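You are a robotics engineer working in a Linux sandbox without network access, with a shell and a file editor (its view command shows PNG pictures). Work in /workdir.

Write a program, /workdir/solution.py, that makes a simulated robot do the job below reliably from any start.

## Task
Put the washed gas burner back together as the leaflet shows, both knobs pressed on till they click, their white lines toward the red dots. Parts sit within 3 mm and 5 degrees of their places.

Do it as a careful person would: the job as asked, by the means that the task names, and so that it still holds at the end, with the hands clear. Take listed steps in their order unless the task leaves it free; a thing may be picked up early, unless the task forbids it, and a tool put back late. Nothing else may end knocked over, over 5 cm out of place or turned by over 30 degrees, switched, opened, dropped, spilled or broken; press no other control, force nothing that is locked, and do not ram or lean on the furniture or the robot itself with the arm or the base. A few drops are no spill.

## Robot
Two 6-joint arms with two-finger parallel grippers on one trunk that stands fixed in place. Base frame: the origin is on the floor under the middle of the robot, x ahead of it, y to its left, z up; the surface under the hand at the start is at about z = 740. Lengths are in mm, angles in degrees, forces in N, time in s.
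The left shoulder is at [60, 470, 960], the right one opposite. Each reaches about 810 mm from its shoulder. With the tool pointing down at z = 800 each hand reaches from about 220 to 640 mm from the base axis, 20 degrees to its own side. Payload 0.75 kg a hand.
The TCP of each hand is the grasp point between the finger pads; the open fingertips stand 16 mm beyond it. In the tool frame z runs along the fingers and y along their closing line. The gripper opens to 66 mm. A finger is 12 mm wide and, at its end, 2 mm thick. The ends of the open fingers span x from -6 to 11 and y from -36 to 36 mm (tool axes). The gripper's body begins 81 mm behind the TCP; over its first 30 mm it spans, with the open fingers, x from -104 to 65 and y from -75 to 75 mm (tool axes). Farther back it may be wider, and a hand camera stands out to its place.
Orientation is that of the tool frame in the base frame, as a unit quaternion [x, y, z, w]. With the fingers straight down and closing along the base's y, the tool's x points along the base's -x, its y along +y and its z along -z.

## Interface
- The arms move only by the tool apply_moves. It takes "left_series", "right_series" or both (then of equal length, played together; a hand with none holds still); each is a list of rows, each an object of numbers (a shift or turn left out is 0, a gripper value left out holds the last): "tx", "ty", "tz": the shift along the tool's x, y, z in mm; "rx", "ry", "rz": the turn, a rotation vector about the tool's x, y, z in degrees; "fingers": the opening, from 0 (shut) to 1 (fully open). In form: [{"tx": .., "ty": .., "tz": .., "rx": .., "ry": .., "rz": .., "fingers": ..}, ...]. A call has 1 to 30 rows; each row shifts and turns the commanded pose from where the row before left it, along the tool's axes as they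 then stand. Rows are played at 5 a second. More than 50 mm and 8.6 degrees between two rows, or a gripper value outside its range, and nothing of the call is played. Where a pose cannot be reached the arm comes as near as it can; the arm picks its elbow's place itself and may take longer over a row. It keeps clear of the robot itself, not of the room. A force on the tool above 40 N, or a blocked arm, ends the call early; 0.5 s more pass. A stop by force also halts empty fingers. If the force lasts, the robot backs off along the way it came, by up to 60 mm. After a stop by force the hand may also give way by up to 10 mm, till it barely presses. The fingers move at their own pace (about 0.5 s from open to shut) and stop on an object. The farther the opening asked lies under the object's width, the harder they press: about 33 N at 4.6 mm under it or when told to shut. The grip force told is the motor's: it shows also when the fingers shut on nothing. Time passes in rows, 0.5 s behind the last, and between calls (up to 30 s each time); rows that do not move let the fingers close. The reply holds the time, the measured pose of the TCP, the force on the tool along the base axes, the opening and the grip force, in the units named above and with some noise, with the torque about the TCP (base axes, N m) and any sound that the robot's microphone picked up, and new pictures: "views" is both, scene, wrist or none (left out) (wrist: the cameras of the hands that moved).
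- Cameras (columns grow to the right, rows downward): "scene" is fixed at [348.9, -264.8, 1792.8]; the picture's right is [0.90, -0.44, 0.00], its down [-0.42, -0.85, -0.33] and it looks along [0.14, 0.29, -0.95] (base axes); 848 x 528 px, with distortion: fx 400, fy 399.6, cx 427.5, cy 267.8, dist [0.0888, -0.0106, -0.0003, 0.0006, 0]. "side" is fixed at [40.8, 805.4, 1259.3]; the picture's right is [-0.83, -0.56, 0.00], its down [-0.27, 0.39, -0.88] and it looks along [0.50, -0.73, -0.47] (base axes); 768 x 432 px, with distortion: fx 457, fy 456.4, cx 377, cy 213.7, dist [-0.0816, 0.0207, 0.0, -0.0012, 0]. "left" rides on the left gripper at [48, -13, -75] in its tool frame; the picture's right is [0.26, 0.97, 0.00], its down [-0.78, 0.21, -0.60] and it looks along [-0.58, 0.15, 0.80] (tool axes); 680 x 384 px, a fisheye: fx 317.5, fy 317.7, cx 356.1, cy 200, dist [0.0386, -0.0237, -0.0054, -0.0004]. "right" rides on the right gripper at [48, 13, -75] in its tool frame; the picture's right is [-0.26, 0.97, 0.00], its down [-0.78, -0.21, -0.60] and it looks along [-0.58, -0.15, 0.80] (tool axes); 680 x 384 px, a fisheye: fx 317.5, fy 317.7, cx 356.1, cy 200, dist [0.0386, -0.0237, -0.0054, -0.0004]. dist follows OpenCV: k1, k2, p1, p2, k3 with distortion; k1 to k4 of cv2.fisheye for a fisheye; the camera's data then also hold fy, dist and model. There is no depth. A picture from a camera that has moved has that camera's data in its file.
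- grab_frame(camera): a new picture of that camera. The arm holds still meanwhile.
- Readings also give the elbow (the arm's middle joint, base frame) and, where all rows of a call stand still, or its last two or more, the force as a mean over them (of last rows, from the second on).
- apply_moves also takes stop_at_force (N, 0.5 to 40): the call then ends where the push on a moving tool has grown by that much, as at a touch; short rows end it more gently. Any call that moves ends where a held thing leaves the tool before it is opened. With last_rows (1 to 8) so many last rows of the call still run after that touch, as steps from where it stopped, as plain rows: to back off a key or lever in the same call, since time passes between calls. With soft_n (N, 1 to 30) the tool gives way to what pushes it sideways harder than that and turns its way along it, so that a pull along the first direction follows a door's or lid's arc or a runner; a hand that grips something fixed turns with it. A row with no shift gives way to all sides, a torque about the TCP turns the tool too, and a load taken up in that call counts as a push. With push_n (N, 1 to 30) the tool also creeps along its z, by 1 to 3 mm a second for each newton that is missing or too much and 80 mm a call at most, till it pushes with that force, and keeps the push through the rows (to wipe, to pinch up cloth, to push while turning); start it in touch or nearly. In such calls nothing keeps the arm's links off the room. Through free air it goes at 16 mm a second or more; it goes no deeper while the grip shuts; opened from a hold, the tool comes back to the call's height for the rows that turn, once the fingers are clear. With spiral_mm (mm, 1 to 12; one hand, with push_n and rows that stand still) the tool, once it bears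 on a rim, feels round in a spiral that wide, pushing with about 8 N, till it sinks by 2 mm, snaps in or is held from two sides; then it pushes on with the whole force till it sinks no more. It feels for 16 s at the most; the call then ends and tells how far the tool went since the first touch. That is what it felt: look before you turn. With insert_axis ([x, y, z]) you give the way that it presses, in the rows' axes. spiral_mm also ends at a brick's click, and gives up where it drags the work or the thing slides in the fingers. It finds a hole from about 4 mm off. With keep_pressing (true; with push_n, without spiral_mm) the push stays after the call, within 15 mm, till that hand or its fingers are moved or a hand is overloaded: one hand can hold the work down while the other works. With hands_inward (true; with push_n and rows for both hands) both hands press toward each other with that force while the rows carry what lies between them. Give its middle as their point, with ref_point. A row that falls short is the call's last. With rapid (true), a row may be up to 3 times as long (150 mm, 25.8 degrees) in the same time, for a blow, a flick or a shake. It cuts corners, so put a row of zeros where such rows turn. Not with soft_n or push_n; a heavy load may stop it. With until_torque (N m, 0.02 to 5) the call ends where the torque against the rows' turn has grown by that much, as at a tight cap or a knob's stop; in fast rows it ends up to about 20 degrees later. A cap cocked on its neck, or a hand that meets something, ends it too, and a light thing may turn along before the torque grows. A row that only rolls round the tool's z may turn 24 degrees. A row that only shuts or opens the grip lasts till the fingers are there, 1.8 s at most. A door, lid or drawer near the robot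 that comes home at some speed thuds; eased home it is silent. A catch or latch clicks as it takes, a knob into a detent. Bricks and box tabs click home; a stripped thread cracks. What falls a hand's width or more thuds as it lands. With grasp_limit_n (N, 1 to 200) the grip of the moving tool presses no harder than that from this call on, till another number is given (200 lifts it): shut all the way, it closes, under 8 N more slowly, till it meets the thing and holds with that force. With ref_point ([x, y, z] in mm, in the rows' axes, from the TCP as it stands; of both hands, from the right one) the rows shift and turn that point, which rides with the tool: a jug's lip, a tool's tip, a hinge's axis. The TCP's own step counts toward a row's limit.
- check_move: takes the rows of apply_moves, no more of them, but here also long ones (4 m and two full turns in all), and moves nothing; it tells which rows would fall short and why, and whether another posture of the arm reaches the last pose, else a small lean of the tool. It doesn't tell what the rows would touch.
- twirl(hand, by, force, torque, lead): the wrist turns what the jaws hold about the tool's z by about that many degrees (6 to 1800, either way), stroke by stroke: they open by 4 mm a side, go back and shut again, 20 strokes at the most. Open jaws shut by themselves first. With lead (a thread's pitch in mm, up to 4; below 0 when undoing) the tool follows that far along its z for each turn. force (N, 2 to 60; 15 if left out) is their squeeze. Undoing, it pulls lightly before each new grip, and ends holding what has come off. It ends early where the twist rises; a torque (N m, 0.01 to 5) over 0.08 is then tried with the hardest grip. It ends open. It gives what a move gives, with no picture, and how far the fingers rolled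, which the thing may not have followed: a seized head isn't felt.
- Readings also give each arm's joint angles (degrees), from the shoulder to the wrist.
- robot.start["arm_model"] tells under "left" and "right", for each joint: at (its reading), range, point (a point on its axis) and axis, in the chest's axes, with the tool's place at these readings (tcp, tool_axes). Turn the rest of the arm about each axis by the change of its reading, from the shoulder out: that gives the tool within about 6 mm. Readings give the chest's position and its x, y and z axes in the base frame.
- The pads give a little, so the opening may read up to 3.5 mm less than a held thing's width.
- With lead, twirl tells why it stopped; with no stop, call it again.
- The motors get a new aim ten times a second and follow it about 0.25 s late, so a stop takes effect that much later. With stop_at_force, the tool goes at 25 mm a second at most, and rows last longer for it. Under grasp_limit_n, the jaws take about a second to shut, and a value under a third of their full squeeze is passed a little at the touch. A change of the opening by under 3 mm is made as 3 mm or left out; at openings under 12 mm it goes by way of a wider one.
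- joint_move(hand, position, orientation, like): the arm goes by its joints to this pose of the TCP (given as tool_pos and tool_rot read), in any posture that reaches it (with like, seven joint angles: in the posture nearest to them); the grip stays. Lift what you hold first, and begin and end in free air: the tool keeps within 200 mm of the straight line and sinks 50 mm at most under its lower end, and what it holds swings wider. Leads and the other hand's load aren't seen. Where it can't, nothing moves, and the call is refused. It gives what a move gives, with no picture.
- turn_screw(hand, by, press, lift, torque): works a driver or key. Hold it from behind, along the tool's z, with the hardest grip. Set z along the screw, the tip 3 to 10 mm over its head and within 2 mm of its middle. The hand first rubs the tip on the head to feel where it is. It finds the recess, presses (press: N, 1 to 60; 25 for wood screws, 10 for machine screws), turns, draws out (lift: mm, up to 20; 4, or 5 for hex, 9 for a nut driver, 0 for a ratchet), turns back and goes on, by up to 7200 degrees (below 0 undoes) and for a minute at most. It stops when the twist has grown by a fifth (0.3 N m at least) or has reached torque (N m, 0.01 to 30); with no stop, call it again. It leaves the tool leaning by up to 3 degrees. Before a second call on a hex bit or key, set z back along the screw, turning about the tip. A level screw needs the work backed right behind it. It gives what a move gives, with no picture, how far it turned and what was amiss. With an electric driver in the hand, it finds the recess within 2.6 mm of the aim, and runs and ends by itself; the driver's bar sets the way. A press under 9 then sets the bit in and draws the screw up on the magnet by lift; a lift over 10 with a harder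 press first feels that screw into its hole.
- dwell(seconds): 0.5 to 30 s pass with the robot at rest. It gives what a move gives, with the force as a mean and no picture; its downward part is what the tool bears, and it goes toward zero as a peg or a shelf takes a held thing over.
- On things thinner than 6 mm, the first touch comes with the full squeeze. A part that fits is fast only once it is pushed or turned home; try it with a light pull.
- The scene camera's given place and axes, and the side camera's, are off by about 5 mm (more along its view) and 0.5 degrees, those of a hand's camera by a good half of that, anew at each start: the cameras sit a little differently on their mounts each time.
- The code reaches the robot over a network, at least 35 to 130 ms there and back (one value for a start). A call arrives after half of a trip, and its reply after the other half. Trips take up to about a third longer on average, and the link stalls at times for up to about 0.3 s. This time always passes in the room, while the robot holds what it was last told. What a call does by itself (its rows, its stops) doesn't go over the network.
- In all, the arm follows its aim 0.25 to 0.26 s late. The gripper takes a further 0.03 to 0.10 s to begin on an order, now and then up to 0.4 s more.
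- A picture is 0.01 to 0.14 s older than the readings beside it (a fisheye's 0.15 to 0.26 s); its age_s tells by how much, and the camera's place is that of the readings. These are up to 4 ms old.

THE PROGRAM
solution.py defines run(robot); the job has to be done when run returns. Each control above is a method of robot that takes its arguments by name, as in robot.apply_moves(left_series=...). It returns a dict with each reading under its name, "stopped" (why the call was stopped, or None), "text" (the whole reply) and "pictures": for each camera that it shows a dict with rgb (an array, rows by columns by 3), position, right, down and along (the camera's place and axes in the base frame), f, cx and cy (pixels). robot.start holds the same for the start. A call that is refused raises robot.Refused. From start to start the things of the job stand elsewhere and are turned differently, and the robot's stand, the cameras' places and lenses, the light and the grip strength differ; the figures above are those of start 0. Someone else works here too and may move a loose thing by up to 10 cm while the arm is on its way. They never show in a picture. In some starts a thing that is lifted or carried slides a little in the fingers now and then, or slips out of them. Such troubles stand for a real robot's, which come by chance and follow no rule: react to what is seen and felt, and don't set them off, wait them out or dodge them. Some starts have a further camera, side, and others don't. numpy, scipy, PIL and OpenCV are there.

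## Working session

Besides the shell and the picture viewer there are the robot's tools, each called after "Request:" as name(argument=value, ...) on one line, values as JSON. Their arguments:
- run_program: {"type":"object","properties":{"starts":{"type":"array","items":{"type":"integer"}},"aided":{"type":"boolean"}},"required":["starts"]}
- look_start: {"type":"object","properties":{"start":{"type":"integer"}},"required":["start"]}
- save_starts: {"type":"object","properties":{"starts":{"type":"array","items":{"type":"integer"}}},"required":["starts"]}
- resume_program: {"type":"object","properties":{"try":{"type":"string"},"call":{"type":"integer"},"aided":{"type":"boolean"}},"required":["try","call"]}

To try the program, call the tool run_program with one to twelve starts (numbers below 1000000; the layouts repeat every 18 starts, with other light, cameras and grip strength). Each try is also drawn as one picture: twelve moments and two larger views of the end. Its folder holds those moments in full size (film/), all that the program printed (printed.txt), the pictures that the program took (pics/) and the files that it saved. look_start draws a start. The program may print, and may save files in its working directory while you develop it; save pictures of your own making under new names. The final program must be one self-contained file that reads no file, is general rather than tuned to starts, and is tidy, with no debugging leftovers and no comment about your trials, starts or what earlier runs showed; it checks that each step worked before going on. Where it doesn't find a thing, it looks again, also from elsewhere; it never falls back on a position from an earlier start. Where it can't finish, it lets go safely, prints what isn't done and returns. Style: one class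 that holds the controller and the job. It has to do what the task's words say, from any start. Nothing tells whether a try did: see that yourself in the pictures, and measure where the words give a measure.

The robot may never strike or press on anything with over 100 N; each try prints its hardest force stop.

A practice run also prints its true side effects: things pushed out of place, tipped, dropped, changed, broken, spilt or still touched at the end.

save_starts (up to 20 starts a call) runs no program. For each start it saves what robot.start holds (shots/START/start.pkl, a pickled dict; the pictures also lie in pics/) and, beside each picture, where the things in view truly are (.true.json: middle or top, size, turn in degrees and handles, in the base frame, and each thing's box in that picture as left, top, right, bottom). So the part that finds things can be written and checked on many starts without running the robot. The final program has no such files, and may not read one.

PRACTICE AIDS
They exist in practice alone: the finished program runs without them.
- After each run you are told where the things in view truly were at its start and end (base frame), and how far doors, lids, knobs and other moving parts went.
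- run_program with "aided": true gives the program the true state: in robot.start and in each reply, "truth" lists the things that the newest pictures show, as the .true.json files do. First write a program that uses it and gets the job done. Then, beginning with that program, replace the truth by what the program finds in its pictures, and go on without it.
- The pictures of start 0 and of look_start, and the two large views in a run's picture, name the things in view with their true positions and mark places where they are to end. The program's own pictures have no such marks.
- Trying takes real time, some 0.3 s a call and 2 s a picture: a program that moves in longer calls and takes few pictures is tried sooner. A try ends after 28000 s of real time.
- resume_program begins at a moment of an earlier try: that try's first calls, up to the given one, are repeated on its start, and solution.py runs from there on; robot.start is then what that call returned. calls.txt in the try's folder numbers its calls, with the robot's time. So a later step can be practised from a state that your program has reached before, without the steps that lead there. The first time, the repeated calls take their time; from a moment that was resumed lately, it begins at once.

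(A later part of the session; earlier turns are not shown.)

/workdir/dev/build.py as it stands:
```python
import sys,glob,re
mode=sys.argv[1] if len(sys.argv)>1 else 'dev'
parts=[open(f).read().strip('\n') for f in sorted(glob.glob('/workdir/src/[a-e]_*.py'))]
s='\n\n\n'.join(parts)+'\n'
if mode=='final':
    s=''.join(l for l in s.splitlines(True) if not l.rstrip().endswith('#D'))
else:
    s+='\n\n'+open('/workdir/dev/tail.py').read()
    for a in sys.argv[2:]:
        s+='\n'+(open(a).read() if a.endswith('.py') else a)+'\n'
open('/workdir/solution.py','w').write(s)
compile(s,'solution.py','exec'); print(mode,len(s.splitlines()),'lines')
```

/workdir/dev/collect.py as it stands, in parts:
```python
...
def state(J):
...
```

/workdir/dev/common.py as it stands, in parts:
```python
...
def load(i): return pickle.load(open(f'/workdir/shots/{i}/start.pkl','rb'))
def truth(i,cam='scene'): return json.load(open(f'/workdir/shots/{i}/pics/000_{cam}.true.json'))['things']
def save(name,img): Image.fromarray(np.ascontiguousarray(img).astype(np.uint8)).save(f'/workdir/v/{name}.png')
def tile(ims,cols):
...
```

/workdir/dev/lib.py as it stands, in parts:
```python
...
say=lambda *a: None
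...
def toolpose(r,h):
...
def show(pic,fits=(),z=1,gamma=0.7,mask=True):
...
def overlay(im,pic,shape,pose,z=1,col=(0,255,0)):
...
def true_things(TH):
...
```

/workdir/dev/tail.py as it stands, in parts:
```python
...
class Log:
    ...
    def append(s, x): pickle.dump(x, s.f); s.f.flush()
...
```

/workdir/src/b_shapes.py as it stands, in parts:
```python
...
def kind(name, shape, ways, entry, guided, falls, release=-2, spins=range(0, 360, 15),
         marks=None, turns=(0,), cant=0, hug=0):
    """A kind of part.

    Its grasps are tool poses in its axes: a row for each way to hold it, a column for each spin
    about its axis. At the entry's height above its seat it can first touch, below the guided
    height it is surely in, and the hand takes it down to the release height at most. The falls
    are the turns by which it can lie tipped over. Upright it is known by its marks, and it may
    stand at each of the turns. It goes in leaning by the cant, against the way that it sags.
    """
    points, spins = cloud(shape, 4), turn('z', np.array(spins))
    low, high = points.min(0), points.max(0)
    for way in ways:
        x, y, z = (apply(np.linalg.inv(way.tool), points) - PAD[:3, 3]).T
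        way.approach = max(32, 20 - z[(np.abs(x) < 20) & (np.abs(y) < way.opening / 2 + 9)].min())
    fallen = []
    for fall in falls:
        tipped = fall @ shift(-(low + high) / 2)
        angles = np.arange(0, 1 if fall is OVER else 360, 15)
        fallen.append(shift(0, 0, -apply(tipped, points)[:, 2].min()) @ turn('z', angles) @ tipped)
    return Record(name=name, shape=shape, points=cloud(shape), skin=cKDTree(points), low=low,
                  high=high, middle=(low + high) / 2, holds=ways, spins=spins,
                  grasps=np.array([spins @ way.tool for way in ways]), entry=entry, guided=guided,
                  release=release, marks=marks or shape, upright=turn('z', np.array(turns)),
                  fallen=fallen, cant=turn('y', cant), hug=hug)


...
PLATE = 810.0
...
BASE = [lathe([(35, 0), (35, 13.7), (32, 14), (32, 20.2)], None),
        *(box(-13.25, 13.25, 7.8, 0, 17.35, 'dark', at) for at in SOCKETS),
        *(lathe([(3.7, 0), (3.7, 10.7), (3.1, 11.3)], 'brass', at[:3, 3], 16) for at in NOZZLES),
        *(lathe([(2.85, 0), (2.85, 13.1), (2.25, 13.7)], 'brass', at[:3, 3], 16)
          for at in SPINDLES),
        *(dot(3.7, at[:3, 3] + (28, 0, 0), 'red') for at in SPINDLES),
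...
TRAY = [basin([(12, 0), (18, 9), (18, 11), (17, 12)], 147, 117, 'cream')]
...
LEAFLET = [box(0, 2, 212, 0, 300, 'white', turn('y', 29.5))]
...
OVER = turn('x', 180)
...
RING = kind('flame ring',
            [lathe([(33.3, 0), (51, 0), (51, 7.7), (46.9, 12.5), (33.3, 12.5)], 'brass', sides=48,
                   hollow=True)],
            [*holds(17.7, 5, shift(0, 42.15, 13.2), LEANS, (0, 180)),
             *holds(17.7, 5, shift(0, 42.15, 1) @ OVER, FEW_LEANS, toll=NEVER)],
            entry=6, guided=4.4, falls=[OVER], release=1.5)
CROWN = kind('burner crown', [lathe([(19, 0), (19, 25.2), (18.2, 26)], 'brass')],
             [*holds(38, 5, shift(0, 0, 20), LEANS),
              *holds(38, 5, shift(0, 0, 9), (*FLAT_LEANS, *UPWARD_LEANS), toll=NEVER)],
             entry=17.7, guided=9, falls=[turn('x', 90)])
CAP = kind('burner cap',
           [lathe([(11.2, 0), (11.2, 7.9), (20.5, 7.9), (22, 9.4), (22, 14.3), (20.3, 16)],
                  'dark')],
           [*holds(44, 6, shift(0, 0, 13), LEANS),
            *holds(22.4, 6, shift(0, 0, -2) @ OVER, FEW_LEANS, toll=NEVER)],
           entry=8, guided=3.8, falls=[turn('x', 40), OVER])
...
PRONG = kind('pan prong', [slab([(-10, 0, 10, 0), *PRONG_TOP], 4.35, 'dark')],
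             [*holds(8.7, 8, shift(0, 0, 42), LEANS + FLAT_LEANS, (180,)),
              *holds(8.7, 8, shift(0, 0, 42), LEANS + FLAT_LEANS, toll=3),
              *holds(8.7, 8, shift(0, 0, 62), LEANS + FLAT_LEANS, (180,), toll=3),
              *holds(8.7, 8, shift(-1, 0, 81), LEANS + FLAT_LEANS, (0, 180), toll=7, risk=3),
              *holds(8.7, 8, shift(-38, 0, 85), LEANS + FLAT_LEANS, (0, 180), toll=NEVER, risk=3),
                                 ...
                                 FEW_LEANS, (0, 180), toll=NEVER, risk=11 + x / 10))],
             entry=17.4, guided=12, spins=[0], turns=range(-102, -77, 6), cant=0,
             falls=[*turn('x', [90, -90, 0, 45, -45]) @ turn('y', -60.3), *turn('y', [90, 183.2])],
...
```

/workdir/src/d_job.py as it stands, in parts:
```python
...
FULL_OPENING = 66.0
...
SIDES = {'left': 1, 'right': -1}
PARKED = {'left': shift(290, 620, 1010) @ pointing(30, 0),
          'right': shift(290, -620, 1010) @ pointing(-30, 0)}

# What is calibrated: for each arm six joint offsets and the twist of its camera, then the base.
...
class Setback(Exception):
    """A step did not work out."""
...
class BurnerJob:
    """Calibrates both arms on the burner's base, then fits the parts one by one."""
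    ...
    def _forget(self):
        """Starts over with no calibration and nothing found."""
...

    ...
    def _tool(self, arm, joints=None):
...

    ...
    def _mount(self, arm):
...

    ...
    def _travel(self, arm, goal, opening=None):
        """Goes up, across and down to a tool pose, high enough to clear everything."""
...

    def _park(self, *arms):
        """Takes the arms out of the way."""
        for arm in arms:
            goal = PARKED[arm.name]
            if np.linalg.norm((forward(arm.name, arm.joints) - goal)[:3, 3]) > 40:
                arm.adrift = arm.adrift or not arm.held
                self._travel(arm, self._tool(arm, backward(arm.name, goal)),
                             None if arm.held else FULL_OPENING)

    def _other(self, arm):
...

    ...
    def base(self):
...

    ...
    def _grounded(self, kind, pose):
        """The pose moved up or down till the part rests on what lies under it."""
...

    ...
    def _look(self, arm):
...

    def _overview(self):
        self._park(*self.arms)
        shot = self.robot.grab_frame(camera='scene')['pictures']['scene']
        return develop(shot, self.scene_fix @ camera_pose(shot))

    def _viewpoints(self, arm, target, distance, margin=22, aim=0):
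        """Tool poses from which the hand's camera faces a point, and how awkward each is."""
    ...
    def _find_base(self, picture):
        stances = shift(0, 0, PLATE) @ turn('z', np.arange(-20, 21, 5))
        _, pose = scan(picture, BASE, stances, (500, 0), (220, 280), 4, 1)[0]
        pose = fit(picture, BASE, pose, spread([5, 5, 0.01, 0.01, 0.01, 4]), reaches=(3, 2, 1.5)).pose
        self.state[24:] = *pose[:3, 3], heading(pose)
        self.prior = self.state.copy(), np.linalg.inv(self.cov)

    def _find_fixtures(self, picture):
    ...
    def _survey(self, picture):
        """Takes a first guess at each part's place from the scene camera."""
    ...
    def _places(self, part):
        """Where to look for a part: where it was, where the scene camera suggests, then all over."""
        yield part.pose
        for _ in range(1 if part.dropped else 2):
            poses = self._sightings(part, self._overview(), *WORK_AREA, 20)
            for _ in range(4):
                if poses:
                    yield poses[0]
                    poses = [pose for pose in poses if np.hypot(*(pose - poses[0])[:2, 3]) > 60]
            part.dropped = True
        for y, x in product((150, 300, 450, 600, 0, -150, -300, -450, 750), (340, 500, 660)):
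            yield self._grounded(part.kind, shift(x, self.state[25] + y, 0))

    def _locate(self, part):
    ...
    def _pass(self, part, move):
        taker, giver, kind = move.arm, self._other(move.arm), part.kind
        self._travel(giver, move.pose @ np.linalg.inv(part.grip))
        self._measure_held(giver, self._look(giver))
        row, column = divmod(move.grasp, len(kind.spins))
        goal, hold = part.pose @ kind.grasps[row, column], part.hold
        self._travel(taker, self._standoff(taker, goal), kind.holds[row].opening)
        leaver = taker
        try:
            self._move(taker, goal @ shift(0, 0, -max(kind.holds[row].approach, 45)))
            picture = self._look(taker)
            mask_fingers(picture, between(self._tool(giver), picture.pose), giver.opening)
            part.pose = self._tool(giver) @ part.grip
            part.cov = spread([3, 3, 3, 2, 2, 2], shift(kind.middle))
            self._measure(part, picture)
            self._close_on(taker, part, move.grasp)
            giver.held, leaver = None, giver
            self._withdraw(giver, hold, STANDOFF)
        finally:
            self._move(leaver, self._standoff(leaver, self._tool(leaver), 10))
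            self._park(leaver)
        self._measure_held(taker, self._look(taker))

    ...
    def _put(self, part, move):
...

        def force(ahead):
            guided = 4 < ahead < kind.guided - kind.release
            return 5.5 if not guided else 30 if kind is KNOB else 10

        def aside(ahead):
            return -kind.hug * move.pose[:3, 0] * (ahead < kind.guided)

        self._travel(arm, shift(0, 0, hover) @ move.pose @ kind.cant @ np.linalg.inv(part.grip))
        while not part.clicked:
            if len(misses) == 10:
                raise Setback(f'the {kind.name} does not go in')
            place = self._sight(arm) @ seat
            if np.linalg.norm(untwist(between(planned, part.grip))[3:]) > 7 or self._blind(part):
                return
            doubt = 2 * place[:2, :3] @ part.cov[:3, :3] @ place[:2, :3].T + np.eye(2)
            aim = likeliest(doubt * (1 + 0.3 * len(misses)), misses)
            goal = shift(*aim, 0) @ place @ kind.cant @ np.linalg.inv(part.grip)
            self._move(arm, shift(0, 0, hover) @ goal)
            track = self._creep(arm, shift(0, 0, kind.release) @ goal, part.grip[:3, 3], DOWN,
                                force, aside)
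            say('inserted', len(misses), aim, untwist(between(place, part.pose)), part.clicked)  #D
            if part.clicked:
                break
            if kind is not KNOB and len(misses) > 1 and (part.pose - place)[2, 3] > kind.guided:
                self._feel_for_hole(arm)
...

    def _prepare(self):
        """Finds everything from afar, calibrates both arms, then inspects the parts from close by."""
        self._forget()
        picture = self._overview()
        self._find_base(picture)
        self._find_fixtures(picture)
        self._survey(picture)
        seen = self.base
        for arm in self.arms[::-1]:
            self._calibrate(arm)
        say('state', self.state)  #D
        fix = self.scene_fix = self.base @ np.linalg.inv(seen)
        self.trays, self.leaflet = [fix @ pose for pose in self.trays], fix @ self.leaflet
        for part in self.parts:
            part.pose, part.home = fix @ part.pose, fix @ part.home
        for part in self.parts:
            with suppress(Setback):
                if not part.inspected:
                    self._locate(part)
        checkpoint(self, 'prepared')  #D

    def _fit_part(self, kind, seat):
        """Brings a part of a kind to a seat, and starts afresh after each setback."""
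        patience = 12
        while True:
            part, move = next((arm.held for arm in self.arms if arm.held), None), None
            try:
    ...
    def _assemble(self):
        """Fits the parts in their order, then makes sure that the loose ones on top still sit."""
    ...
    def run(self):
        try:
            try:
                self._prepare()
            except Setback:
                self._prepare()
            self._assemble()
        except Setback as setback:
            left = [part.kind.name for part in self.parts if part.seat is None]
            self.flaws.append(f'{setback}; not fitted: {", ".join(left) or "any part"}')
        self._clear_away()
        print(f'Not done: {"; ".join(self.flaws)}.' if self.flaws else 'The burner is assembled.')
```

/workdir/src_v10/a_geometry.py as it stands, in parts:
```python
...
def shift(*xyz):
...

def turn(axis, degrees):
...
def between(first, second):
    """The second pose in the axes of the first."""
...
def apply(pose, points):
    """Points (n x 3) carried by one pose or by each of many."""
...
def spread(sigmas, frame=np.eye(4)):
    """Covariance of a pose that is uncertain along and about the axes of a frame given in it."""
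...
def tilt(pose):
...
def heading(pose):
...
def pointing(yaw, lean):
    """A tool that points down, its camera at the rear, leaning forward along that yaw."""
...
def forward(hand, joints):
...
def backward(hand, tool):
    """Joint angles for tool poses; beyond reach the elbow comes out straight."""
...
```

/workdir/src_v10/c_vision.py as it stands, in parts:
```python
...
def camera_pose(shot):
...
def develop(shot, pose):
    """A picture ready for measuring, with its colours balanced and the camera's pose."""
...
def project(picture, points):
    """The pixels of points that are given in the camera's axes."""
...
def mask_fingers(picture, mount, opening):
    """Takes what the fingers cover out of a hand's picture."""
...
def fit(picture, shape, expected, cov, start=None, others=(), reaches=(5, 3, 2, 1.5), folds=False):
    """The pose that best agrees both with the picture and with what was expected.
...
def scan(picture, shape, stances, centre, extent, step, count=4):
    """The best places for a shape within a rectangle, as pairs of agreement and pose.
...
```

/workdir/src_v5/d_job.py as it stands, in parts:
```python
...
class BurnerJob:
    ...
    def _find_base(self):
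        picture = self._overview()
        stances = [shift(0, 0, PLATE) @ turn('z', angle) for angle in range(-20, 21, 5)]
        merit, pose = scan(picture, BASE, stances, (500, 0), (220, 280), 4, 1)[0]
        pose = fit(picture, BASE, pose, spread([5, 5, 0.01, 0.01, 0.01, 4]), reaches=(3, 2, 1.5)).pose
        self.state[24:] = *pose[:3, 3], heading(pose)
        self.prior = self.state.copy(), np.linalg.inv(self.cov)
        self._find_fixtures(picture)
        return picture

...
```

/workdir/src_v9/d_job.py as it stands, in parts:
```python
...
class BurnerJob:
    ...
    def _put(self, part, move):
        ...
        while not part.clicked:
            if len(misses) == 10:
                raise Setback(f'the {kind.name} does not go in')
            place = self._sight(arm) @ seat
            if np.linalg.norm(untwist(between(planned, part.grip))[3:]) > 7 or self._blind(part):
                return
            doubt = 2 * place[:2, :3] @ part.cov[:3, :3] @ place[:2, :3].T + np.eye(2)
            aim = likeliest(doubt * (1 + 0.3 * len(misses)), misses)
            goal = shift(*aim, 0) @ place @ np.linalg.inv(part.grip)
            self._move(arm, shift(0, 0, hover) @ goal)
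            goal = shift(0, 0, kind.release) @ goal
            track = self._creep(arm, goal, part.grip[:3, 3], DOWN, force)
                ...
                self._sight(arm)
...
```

View /workdir/v/f.png

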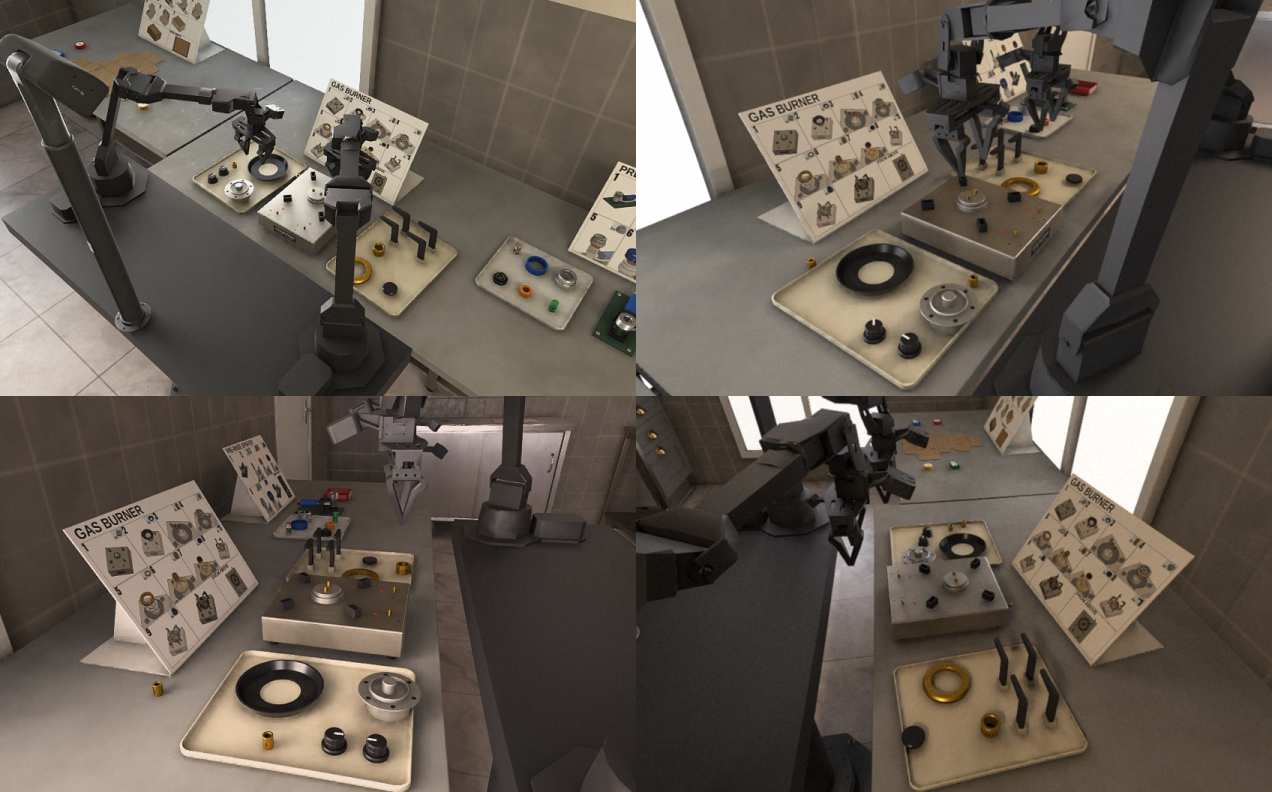

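```bash
cd /workdir; python - <<'E'
p='src/b_shapes.py'; s=open(p).read()
s=s.replace("marks=None, turns=(0,), cant=0, hug=0):","marks=None, turns=(0,), hug=0):")
s=s.replace("fallen=fallen, cant=turn('y', cant), hug=hug)","fallen=fallen, hug=hug)")
s=s.replace("stand at each of the turns. It goes in leaning by the cant, against the way that it sags.","stand at each of the turns. To stand straight it is kept toward the burner's middle by the hug.")
s=s.replace("turns=range(-102, -77, 6), cant=0,","turns=range(-102, -77, 6), hug=3,")
open(p,'w').write(s)
p='src/d_job.py'; s=open(p).read()
s=s.replace("move.pose @ kind.cant @ np","move.pose @ np").replace("place @ kind.cant @ np","place @ np")
s=s.replace('''PARKED = {'left': shift(290, 620, 1010) @ pointing(30, 0),
          'right': shift(290, -620, 1010) @ pointing(-30, 0)}
''','''PARKED = np.array([33, -15, 115.5, 0, 79.5, 0])   # the left arm's joints, out to its side
TUCKED = np.array([-85, -15, 115.5, 0, 79.5, 0])  # and swung in, out of the scene camera's view
''')
s=s.replace('''    def _park(self, *arms):
        """Takes the arms out of the way."""
        for arm in arms:
            goal = PARKED[arm.name]
            if np.linalg.norm((forward(arm.name, arm.joints) - goal)[:3, 3]) > 40:
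                arm.adrift = arm.adrift or not arm.held
                self._travel(arm, self._tool(arm, backward(arm.name, goal)),
                             None if arm.held else FULL_OPENING)
''','''    def _park(self, arm, posture=PARKED):
        """Takes an arm out of the way."""
        goal = self._tool(arm, posture * (SIDES[arm.name], 1, 1, 1, 1, 1))
        if np.linalg.norm((self._tool(arm) - goal)[:3, 3]) > 40:
            arm.adrift = arm.adrift or not arm.held
            self._travel(arm, goal, None if arm.held else FULL_OPENING)
''')
s=s.replace('''        self._park(*self.arms)
        shot = self.robot.grab_frame(camera='scene')['pictures']['scene']
        return develop(shot, self.scene_fix @ camera_pose(shot))
''','''        for arm in sorted(self.arms, key=lambda arm: SIDES[arm.name] * self._tool(arm)[1, 3]):
            self._park(arm, TUCKED)
        shot = self.robot.grab_frame(camera='scene')['pictures']['scene']
        return develop(shot, self.scene_fix @ camera_pose(shot))

    def _scout(self, arm):
        """A picture of the table's middle from high above, by a hand's camera."""
        tools, costs = self._viewpoints(arm, np.array([450, 30, PLATE]), 400, 150, 12)
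        self._park(self._other(arm))
        self._travel(arm, tools[np.argmin(costs + tilt(tools @ self._mount(arm) @ OVER) / 20)])
        return self._look(arm)
''')
s=s.replace('''        pose = fit(picture, BASE, pose, spread([5, 5, 0.01, 0.01, 0.01, 4]), reaches=(3, 2, 1.5)).pose
''','''        say('found base', float(merit), pose[:3, 3], heading(pose))  #D
        if merit < 0.33:
            raise Setback('the base is not in sight')
        cov = spread([5, 5, 0.01, 0.01, 0.01, 4])
        pose = fit(picture, BASE, pose, cov, reaches=(3, 2, 1.5)).pose
''').replace("        _, pose = scan(picture, BASE, stances, (500, 0)","        merit, pose = scan(picture, BASE, stances, (500, 0)")
s=s.replace('''        for y, x in product((150, 300, 450, 600, 0, -150, -300, -450, 750), (340, 500, 660)):
            yield self._grounded(part.kind, shift(x, self.state[25] + y, 0))
''','''        spots = np.array(list(product((340, 500, 660), self.state[25] + range(-450, 751, 150), [0])))
        for spot in sorted(spots, key=lambda spot: np.linalg.norm(spot - last)):
            yield self._grounded(part.kind, shift(spot))
''').replace('''        yield part.pose
        for _ in range(1 if''','''        last = part.pose[:3, 3]
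        yield part.pose
        for _ in range(1 if''')
s=s.replace('''    def _prepare(self):
        """Finds everything from afar, calibrates both arms, then inspects the parts from close by."""
        self._forget()
        picture = self._overview()
        self._find_base(picture)
''','''    def _orient(self, scout):
        """Finds everything from afar and calibrates both arms. A hand may scout for the base."""
        self._forget()
        picture = self._overview()
        self._find_base(self._scout(scout) if scout else picture)
''')
s=s.replace('''        fix = self.scene_fix = self.base @ np.linalg.inv(seen)
''','''        fix = self.scene_fix = np.eye(4) if scout else self.base @ np.linalg.inv(seen)
''')
s=s.replace('''            part.pose, part.home = fix @ part.pose, fix @ part.home
        for part in self.parts:
''','''            part.pose, part.home = fix @ part.pose, fix @ part.home

    def _prepare(self):
        """Gets the lie of the table, in another way if need be, and inspects all from close by."""
        for scout in (None, *self.arms):
            with suppress(Setback):
                self._orient(scout)
                break
        else:
            raise Setback("the burner's base is not found")
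        for part in self.parts:
''')
s=s.replace('''            try:
                self._prepare()
            except Setback:
                self._prepare()
            self._assemble()''','''            self._prepare()
            self._assemble()''')
open(p,'w').write(s)
E
grep -n "_park(" src/d_job.py; cat > /tmp/t.py <<'E'
import pickle,glob,sys
from replay import *
import lib
for d in sorted(glob.glob('/workdir/shots/*'),key=lambda s:int(s.split('/')[-1]))[int(sys.argv[1])::2]:
    k=int(d.split('/')[-1]); S=load(k)
    B=None
    for c in ('scene','side','left','right'):
        B=true_things(truth(k,c))[0] if B is None else B
    out=[]
    for c in ('scene','left','right'):
        shot=S['pictures'][c]; pic=develop(shot,camera_pose(shot))
        if c!='scene': mask_fingers(pic,between(toolpose(S,c),pic.pose),66)
        stances = shift(0, 0, PLATE) @ turn('z', np.arange(-20, 21, 5))
        m,p=scan(pic, BASE, stances, (500, 0), (220, 280), 4, 1)[0]
        out.append((c,round(float(m),2),round(float(np.linalg.norm((p-B)[:2,3])))))
    print(k,*[x for o in out for x in o],flush=True)
E
cd dev; cp /tmp/t.py t_base.py; (OMP_NUM_THREADS=1 python t_base.py 0 > /tmp/b0.txt & OMP_NUM_THREADS=1 python t_base.py 1 > /tmp/b1.txt; wait); python - <<'E'
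import numpy as np
R=np.array([[float(x) for x in l.split() if x[0].isdigit()] for f in ('/tmp/b0.txt','/tmp/b1.txt') for l in open(f)])
for name,c in (('scene',1),('left',3),('right',5)):
    ok=R[:,c+1]<50
    print(name,ok.sum(),len(ok),'right merits',np.sort(R[ok,c])[:14],np.median(R[ok,c]),'wrong merits',np.sort(R[~ok,c])[::-1][:14], 'err',np.percentile(R[ok,c+1],[50,90]))
E
```

```text
252:    def _park(self, arm, posture=PARKED):
333:            self._park(arm, TUCKED)
340:        self._park(self._other(arm))
372:        self._park(self._other(arm))
427:        self._park(self._other(arm))
897:        self._park(self._other(arm))
931:            self._park(leaver)
1097:                self._park(arm)
scene 118 118 right merits [0.45 0.46 0.47 0.47 0.47 0.47 0.48 0.48 0.49 0.49 0.51 0.52 0.52 0.53] 0.7 wrong merits [] err [ 8. 14.]
left 115 118 right merits [0.32 0.33 0.34 0.35 0.38 0.4  0.41 0.42 0.43 0.44 0.44 0.44 0.45 0.45] 0.63 wrong merits [0.44 0.35 0.3 ] err [15. 26.]
right 108 118 right merits [0.38 0.39 0.42 0.44 0.44 0.45 0.46 0.46 0.47 0.48 0.48 0.48 0.5  0.5 ] 0.64 wrong merits [0.43 0.42 0.39 0.31 0.23 0.21 0.21 0.15 0.11 0.05] err [15.  23.3]
```

```bash
cd /workdir; sed -i 's/if merit < 0.33:/if merit < 0.36:/' src/d_job.py; cat > dev/t_surv.py <<'E'
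import pickle,glob,sys
from replay import *
import lib
class R: pass
for k in [int(a) for a in sys.argv[1:]]:
    S=load(k); r=R(); r.start=S; J=BurnerJob(r)
    TH={}
    for kk in [k]+[j for j in list(range(18))+list(range(1000,1100)) if j%18==k%18]:
        for c in ('scene','side','left','right'):
            for t in truth(kk,c): TH.setdefault((t['name'],tuple(np.round(np.array(t['centre'])/20))),t)
    TH=list(TH.values()); B,things=true_things(TH)
    shot=S['pictures']['scene']; pic=develop(shot,camera_pose(shot))
    t0=time.time(); J._find_base(pic); J._find_fixtures(pic); J._survey(pic)
    fix=B@np.linalg.inv(J.base); out=[]
    for tray,n in zip(J.trays,('cream bowl tray','cream prong tray')):
        out.append(min([round(np.linalg.norm((fix@tray)[:2,3]-t['centre'][:2])) for t in TH if t['name']==n] or [-1]))
    lf=[t['centre'] for t in TH if t['name']=='burner leaflet']
    lc=apply(fix@J.leaflet,LEAFLET[0].points).mean(0)
    bad=[]
    for p in J.parts:
        e=min(np.linalg.norm(((fix@p.pose)-T)[:2,3]) for kd,T in things if kd is p.kind)
        if e>12: bad.append((p.kind.name,round(e)))
    print(k,'trays',out,'leaflet',(lc-lf[0]).round()[:2] if lf else None,bad,round(time.time()-t0),flush=True)
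E
cd dev; (OMP_NUM_THREADS=1 python t_surv.py 1036 1058 1060 1078 1038 1018 1000 1072 > /tmp/b0.txt & OMP_NUM_THREADS=1 python t_surv.py 12 1054 1017 1066 1067 1003 1056 1075 > /tmp/b1.txt; wait); cat /tmp/b0.txt /tmp/b1.txt
```

```text
1036 trays [3, 3] leaflet None [] 3
1058 trays [5, 39] leaflet None [] 3
1060 trays [4, 125] leaflet None [('pan prong', 15), ('pan prong', 90), ('burner cap', 202)] 3
1078 trays [3, 4] leaflet None [('pan prong', 19), ('burner cap', 425)] 3
1038 trays [6, 59] leaflet None [] 3
1018 trays [5, 9] leaflet None [('burner cap', 211)] 3
1000 trays [2, 12] leaflet None [('burner cap', 161)] 3
1072 trays [2, 1] leaflet None [] 3
12 trays [5, 6] leaflet None [('burner cap', 292)] 3
1054 trays [2, 6] leaflet None [('burner crown', 21)] 3
1017 trays [5, 1] leaflet None [('mixer tube', 118)] 2
1066 trays [11, 10] leaflet None [('drip bowl', 12), ('mixer tube', 15), ('mixer tube', 19), ('knob', 18), ('knob', 15)] 3
1067 trays [4, 9] leaflet None [('flame ring', 16), ('burner cap', 24)] 3
1003 trays [1, 2] leaflet None [('burner cap', 187)] 3
1056 trays [5, 1] leaflet None [] 3
1075 trays [1, 1] leaflet None [] 3
```

```bash
cd /workdir; dev/x <<'E'
class R: pass
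ims=[]
for k in (1060,1078,1018,1000,12,1003):
    S=load(k); r=R(); r.start=S; J=BurnerJob(r)
    shot=S['pictures']['scene']; pic=develop(shot,camera_pose(shot))
    J._find_base(pic); J._find_fixtures(pic); J._survey(pic)
    im=show(pic,[],2,0.7)
    for p in J.parts:
        if p.kind in (CAP,PRONG,RING,CROWN): overlay(im,pic,p.kind.shape,p.pose,2,(255,0,0) if p.kind is CAP else (0,255,0))
    for t in J.trays: overlay(im,pic,TRAY,t,2,(0,0,255))
    overlay(im,pic,LEAFLET,J.leaflet,2,(255,0,255))
    u,v=project(pic,apply(np.linalg.inv(pic.pose),(J.base[:3,3]+(0,-300,-60))[None]))[0]*2
    u=int(np.clip(u-280,0,im.shape[1]-560)); v=int(np.clip(v-200,0,im.shape[0]-400))
    ims.append(im[v:v+400,u:u+560])
save('f',tile(ims,3))
E
```

```text
(no output)
```

View /workdir/v/f.png

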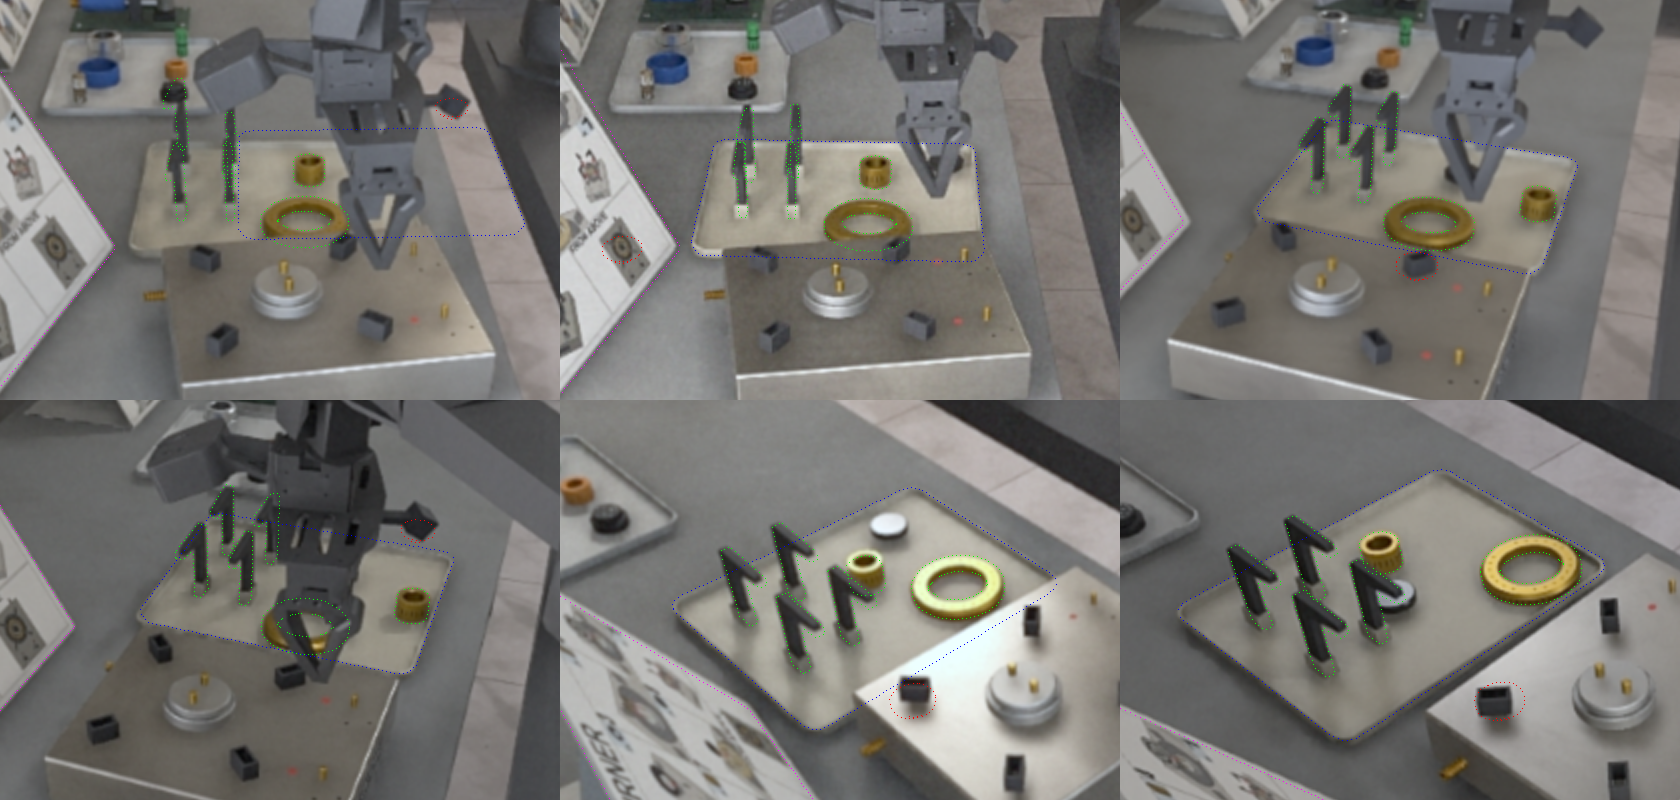

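```bash
cd /workdir; cat > dev/exp_scout.py <<'E'
LIMIT = 2800
class Test(BurnerJob):
    def _orient(self, scout):
        x = round(self.robot.start['pictures']['scene']['position'][0])
        if x in (476, 936, 373) and (scout is None or x == 373 and scout.index == 0):
            raise Setback('test')
        super()._orient(scout)
def main(robot):
    Test(robot).run()
E
python dev/build.py dev dev/exp_scout.py; rm -rf src_v11; cp -r src src_v11
```

```text
dev 1964 lines
```

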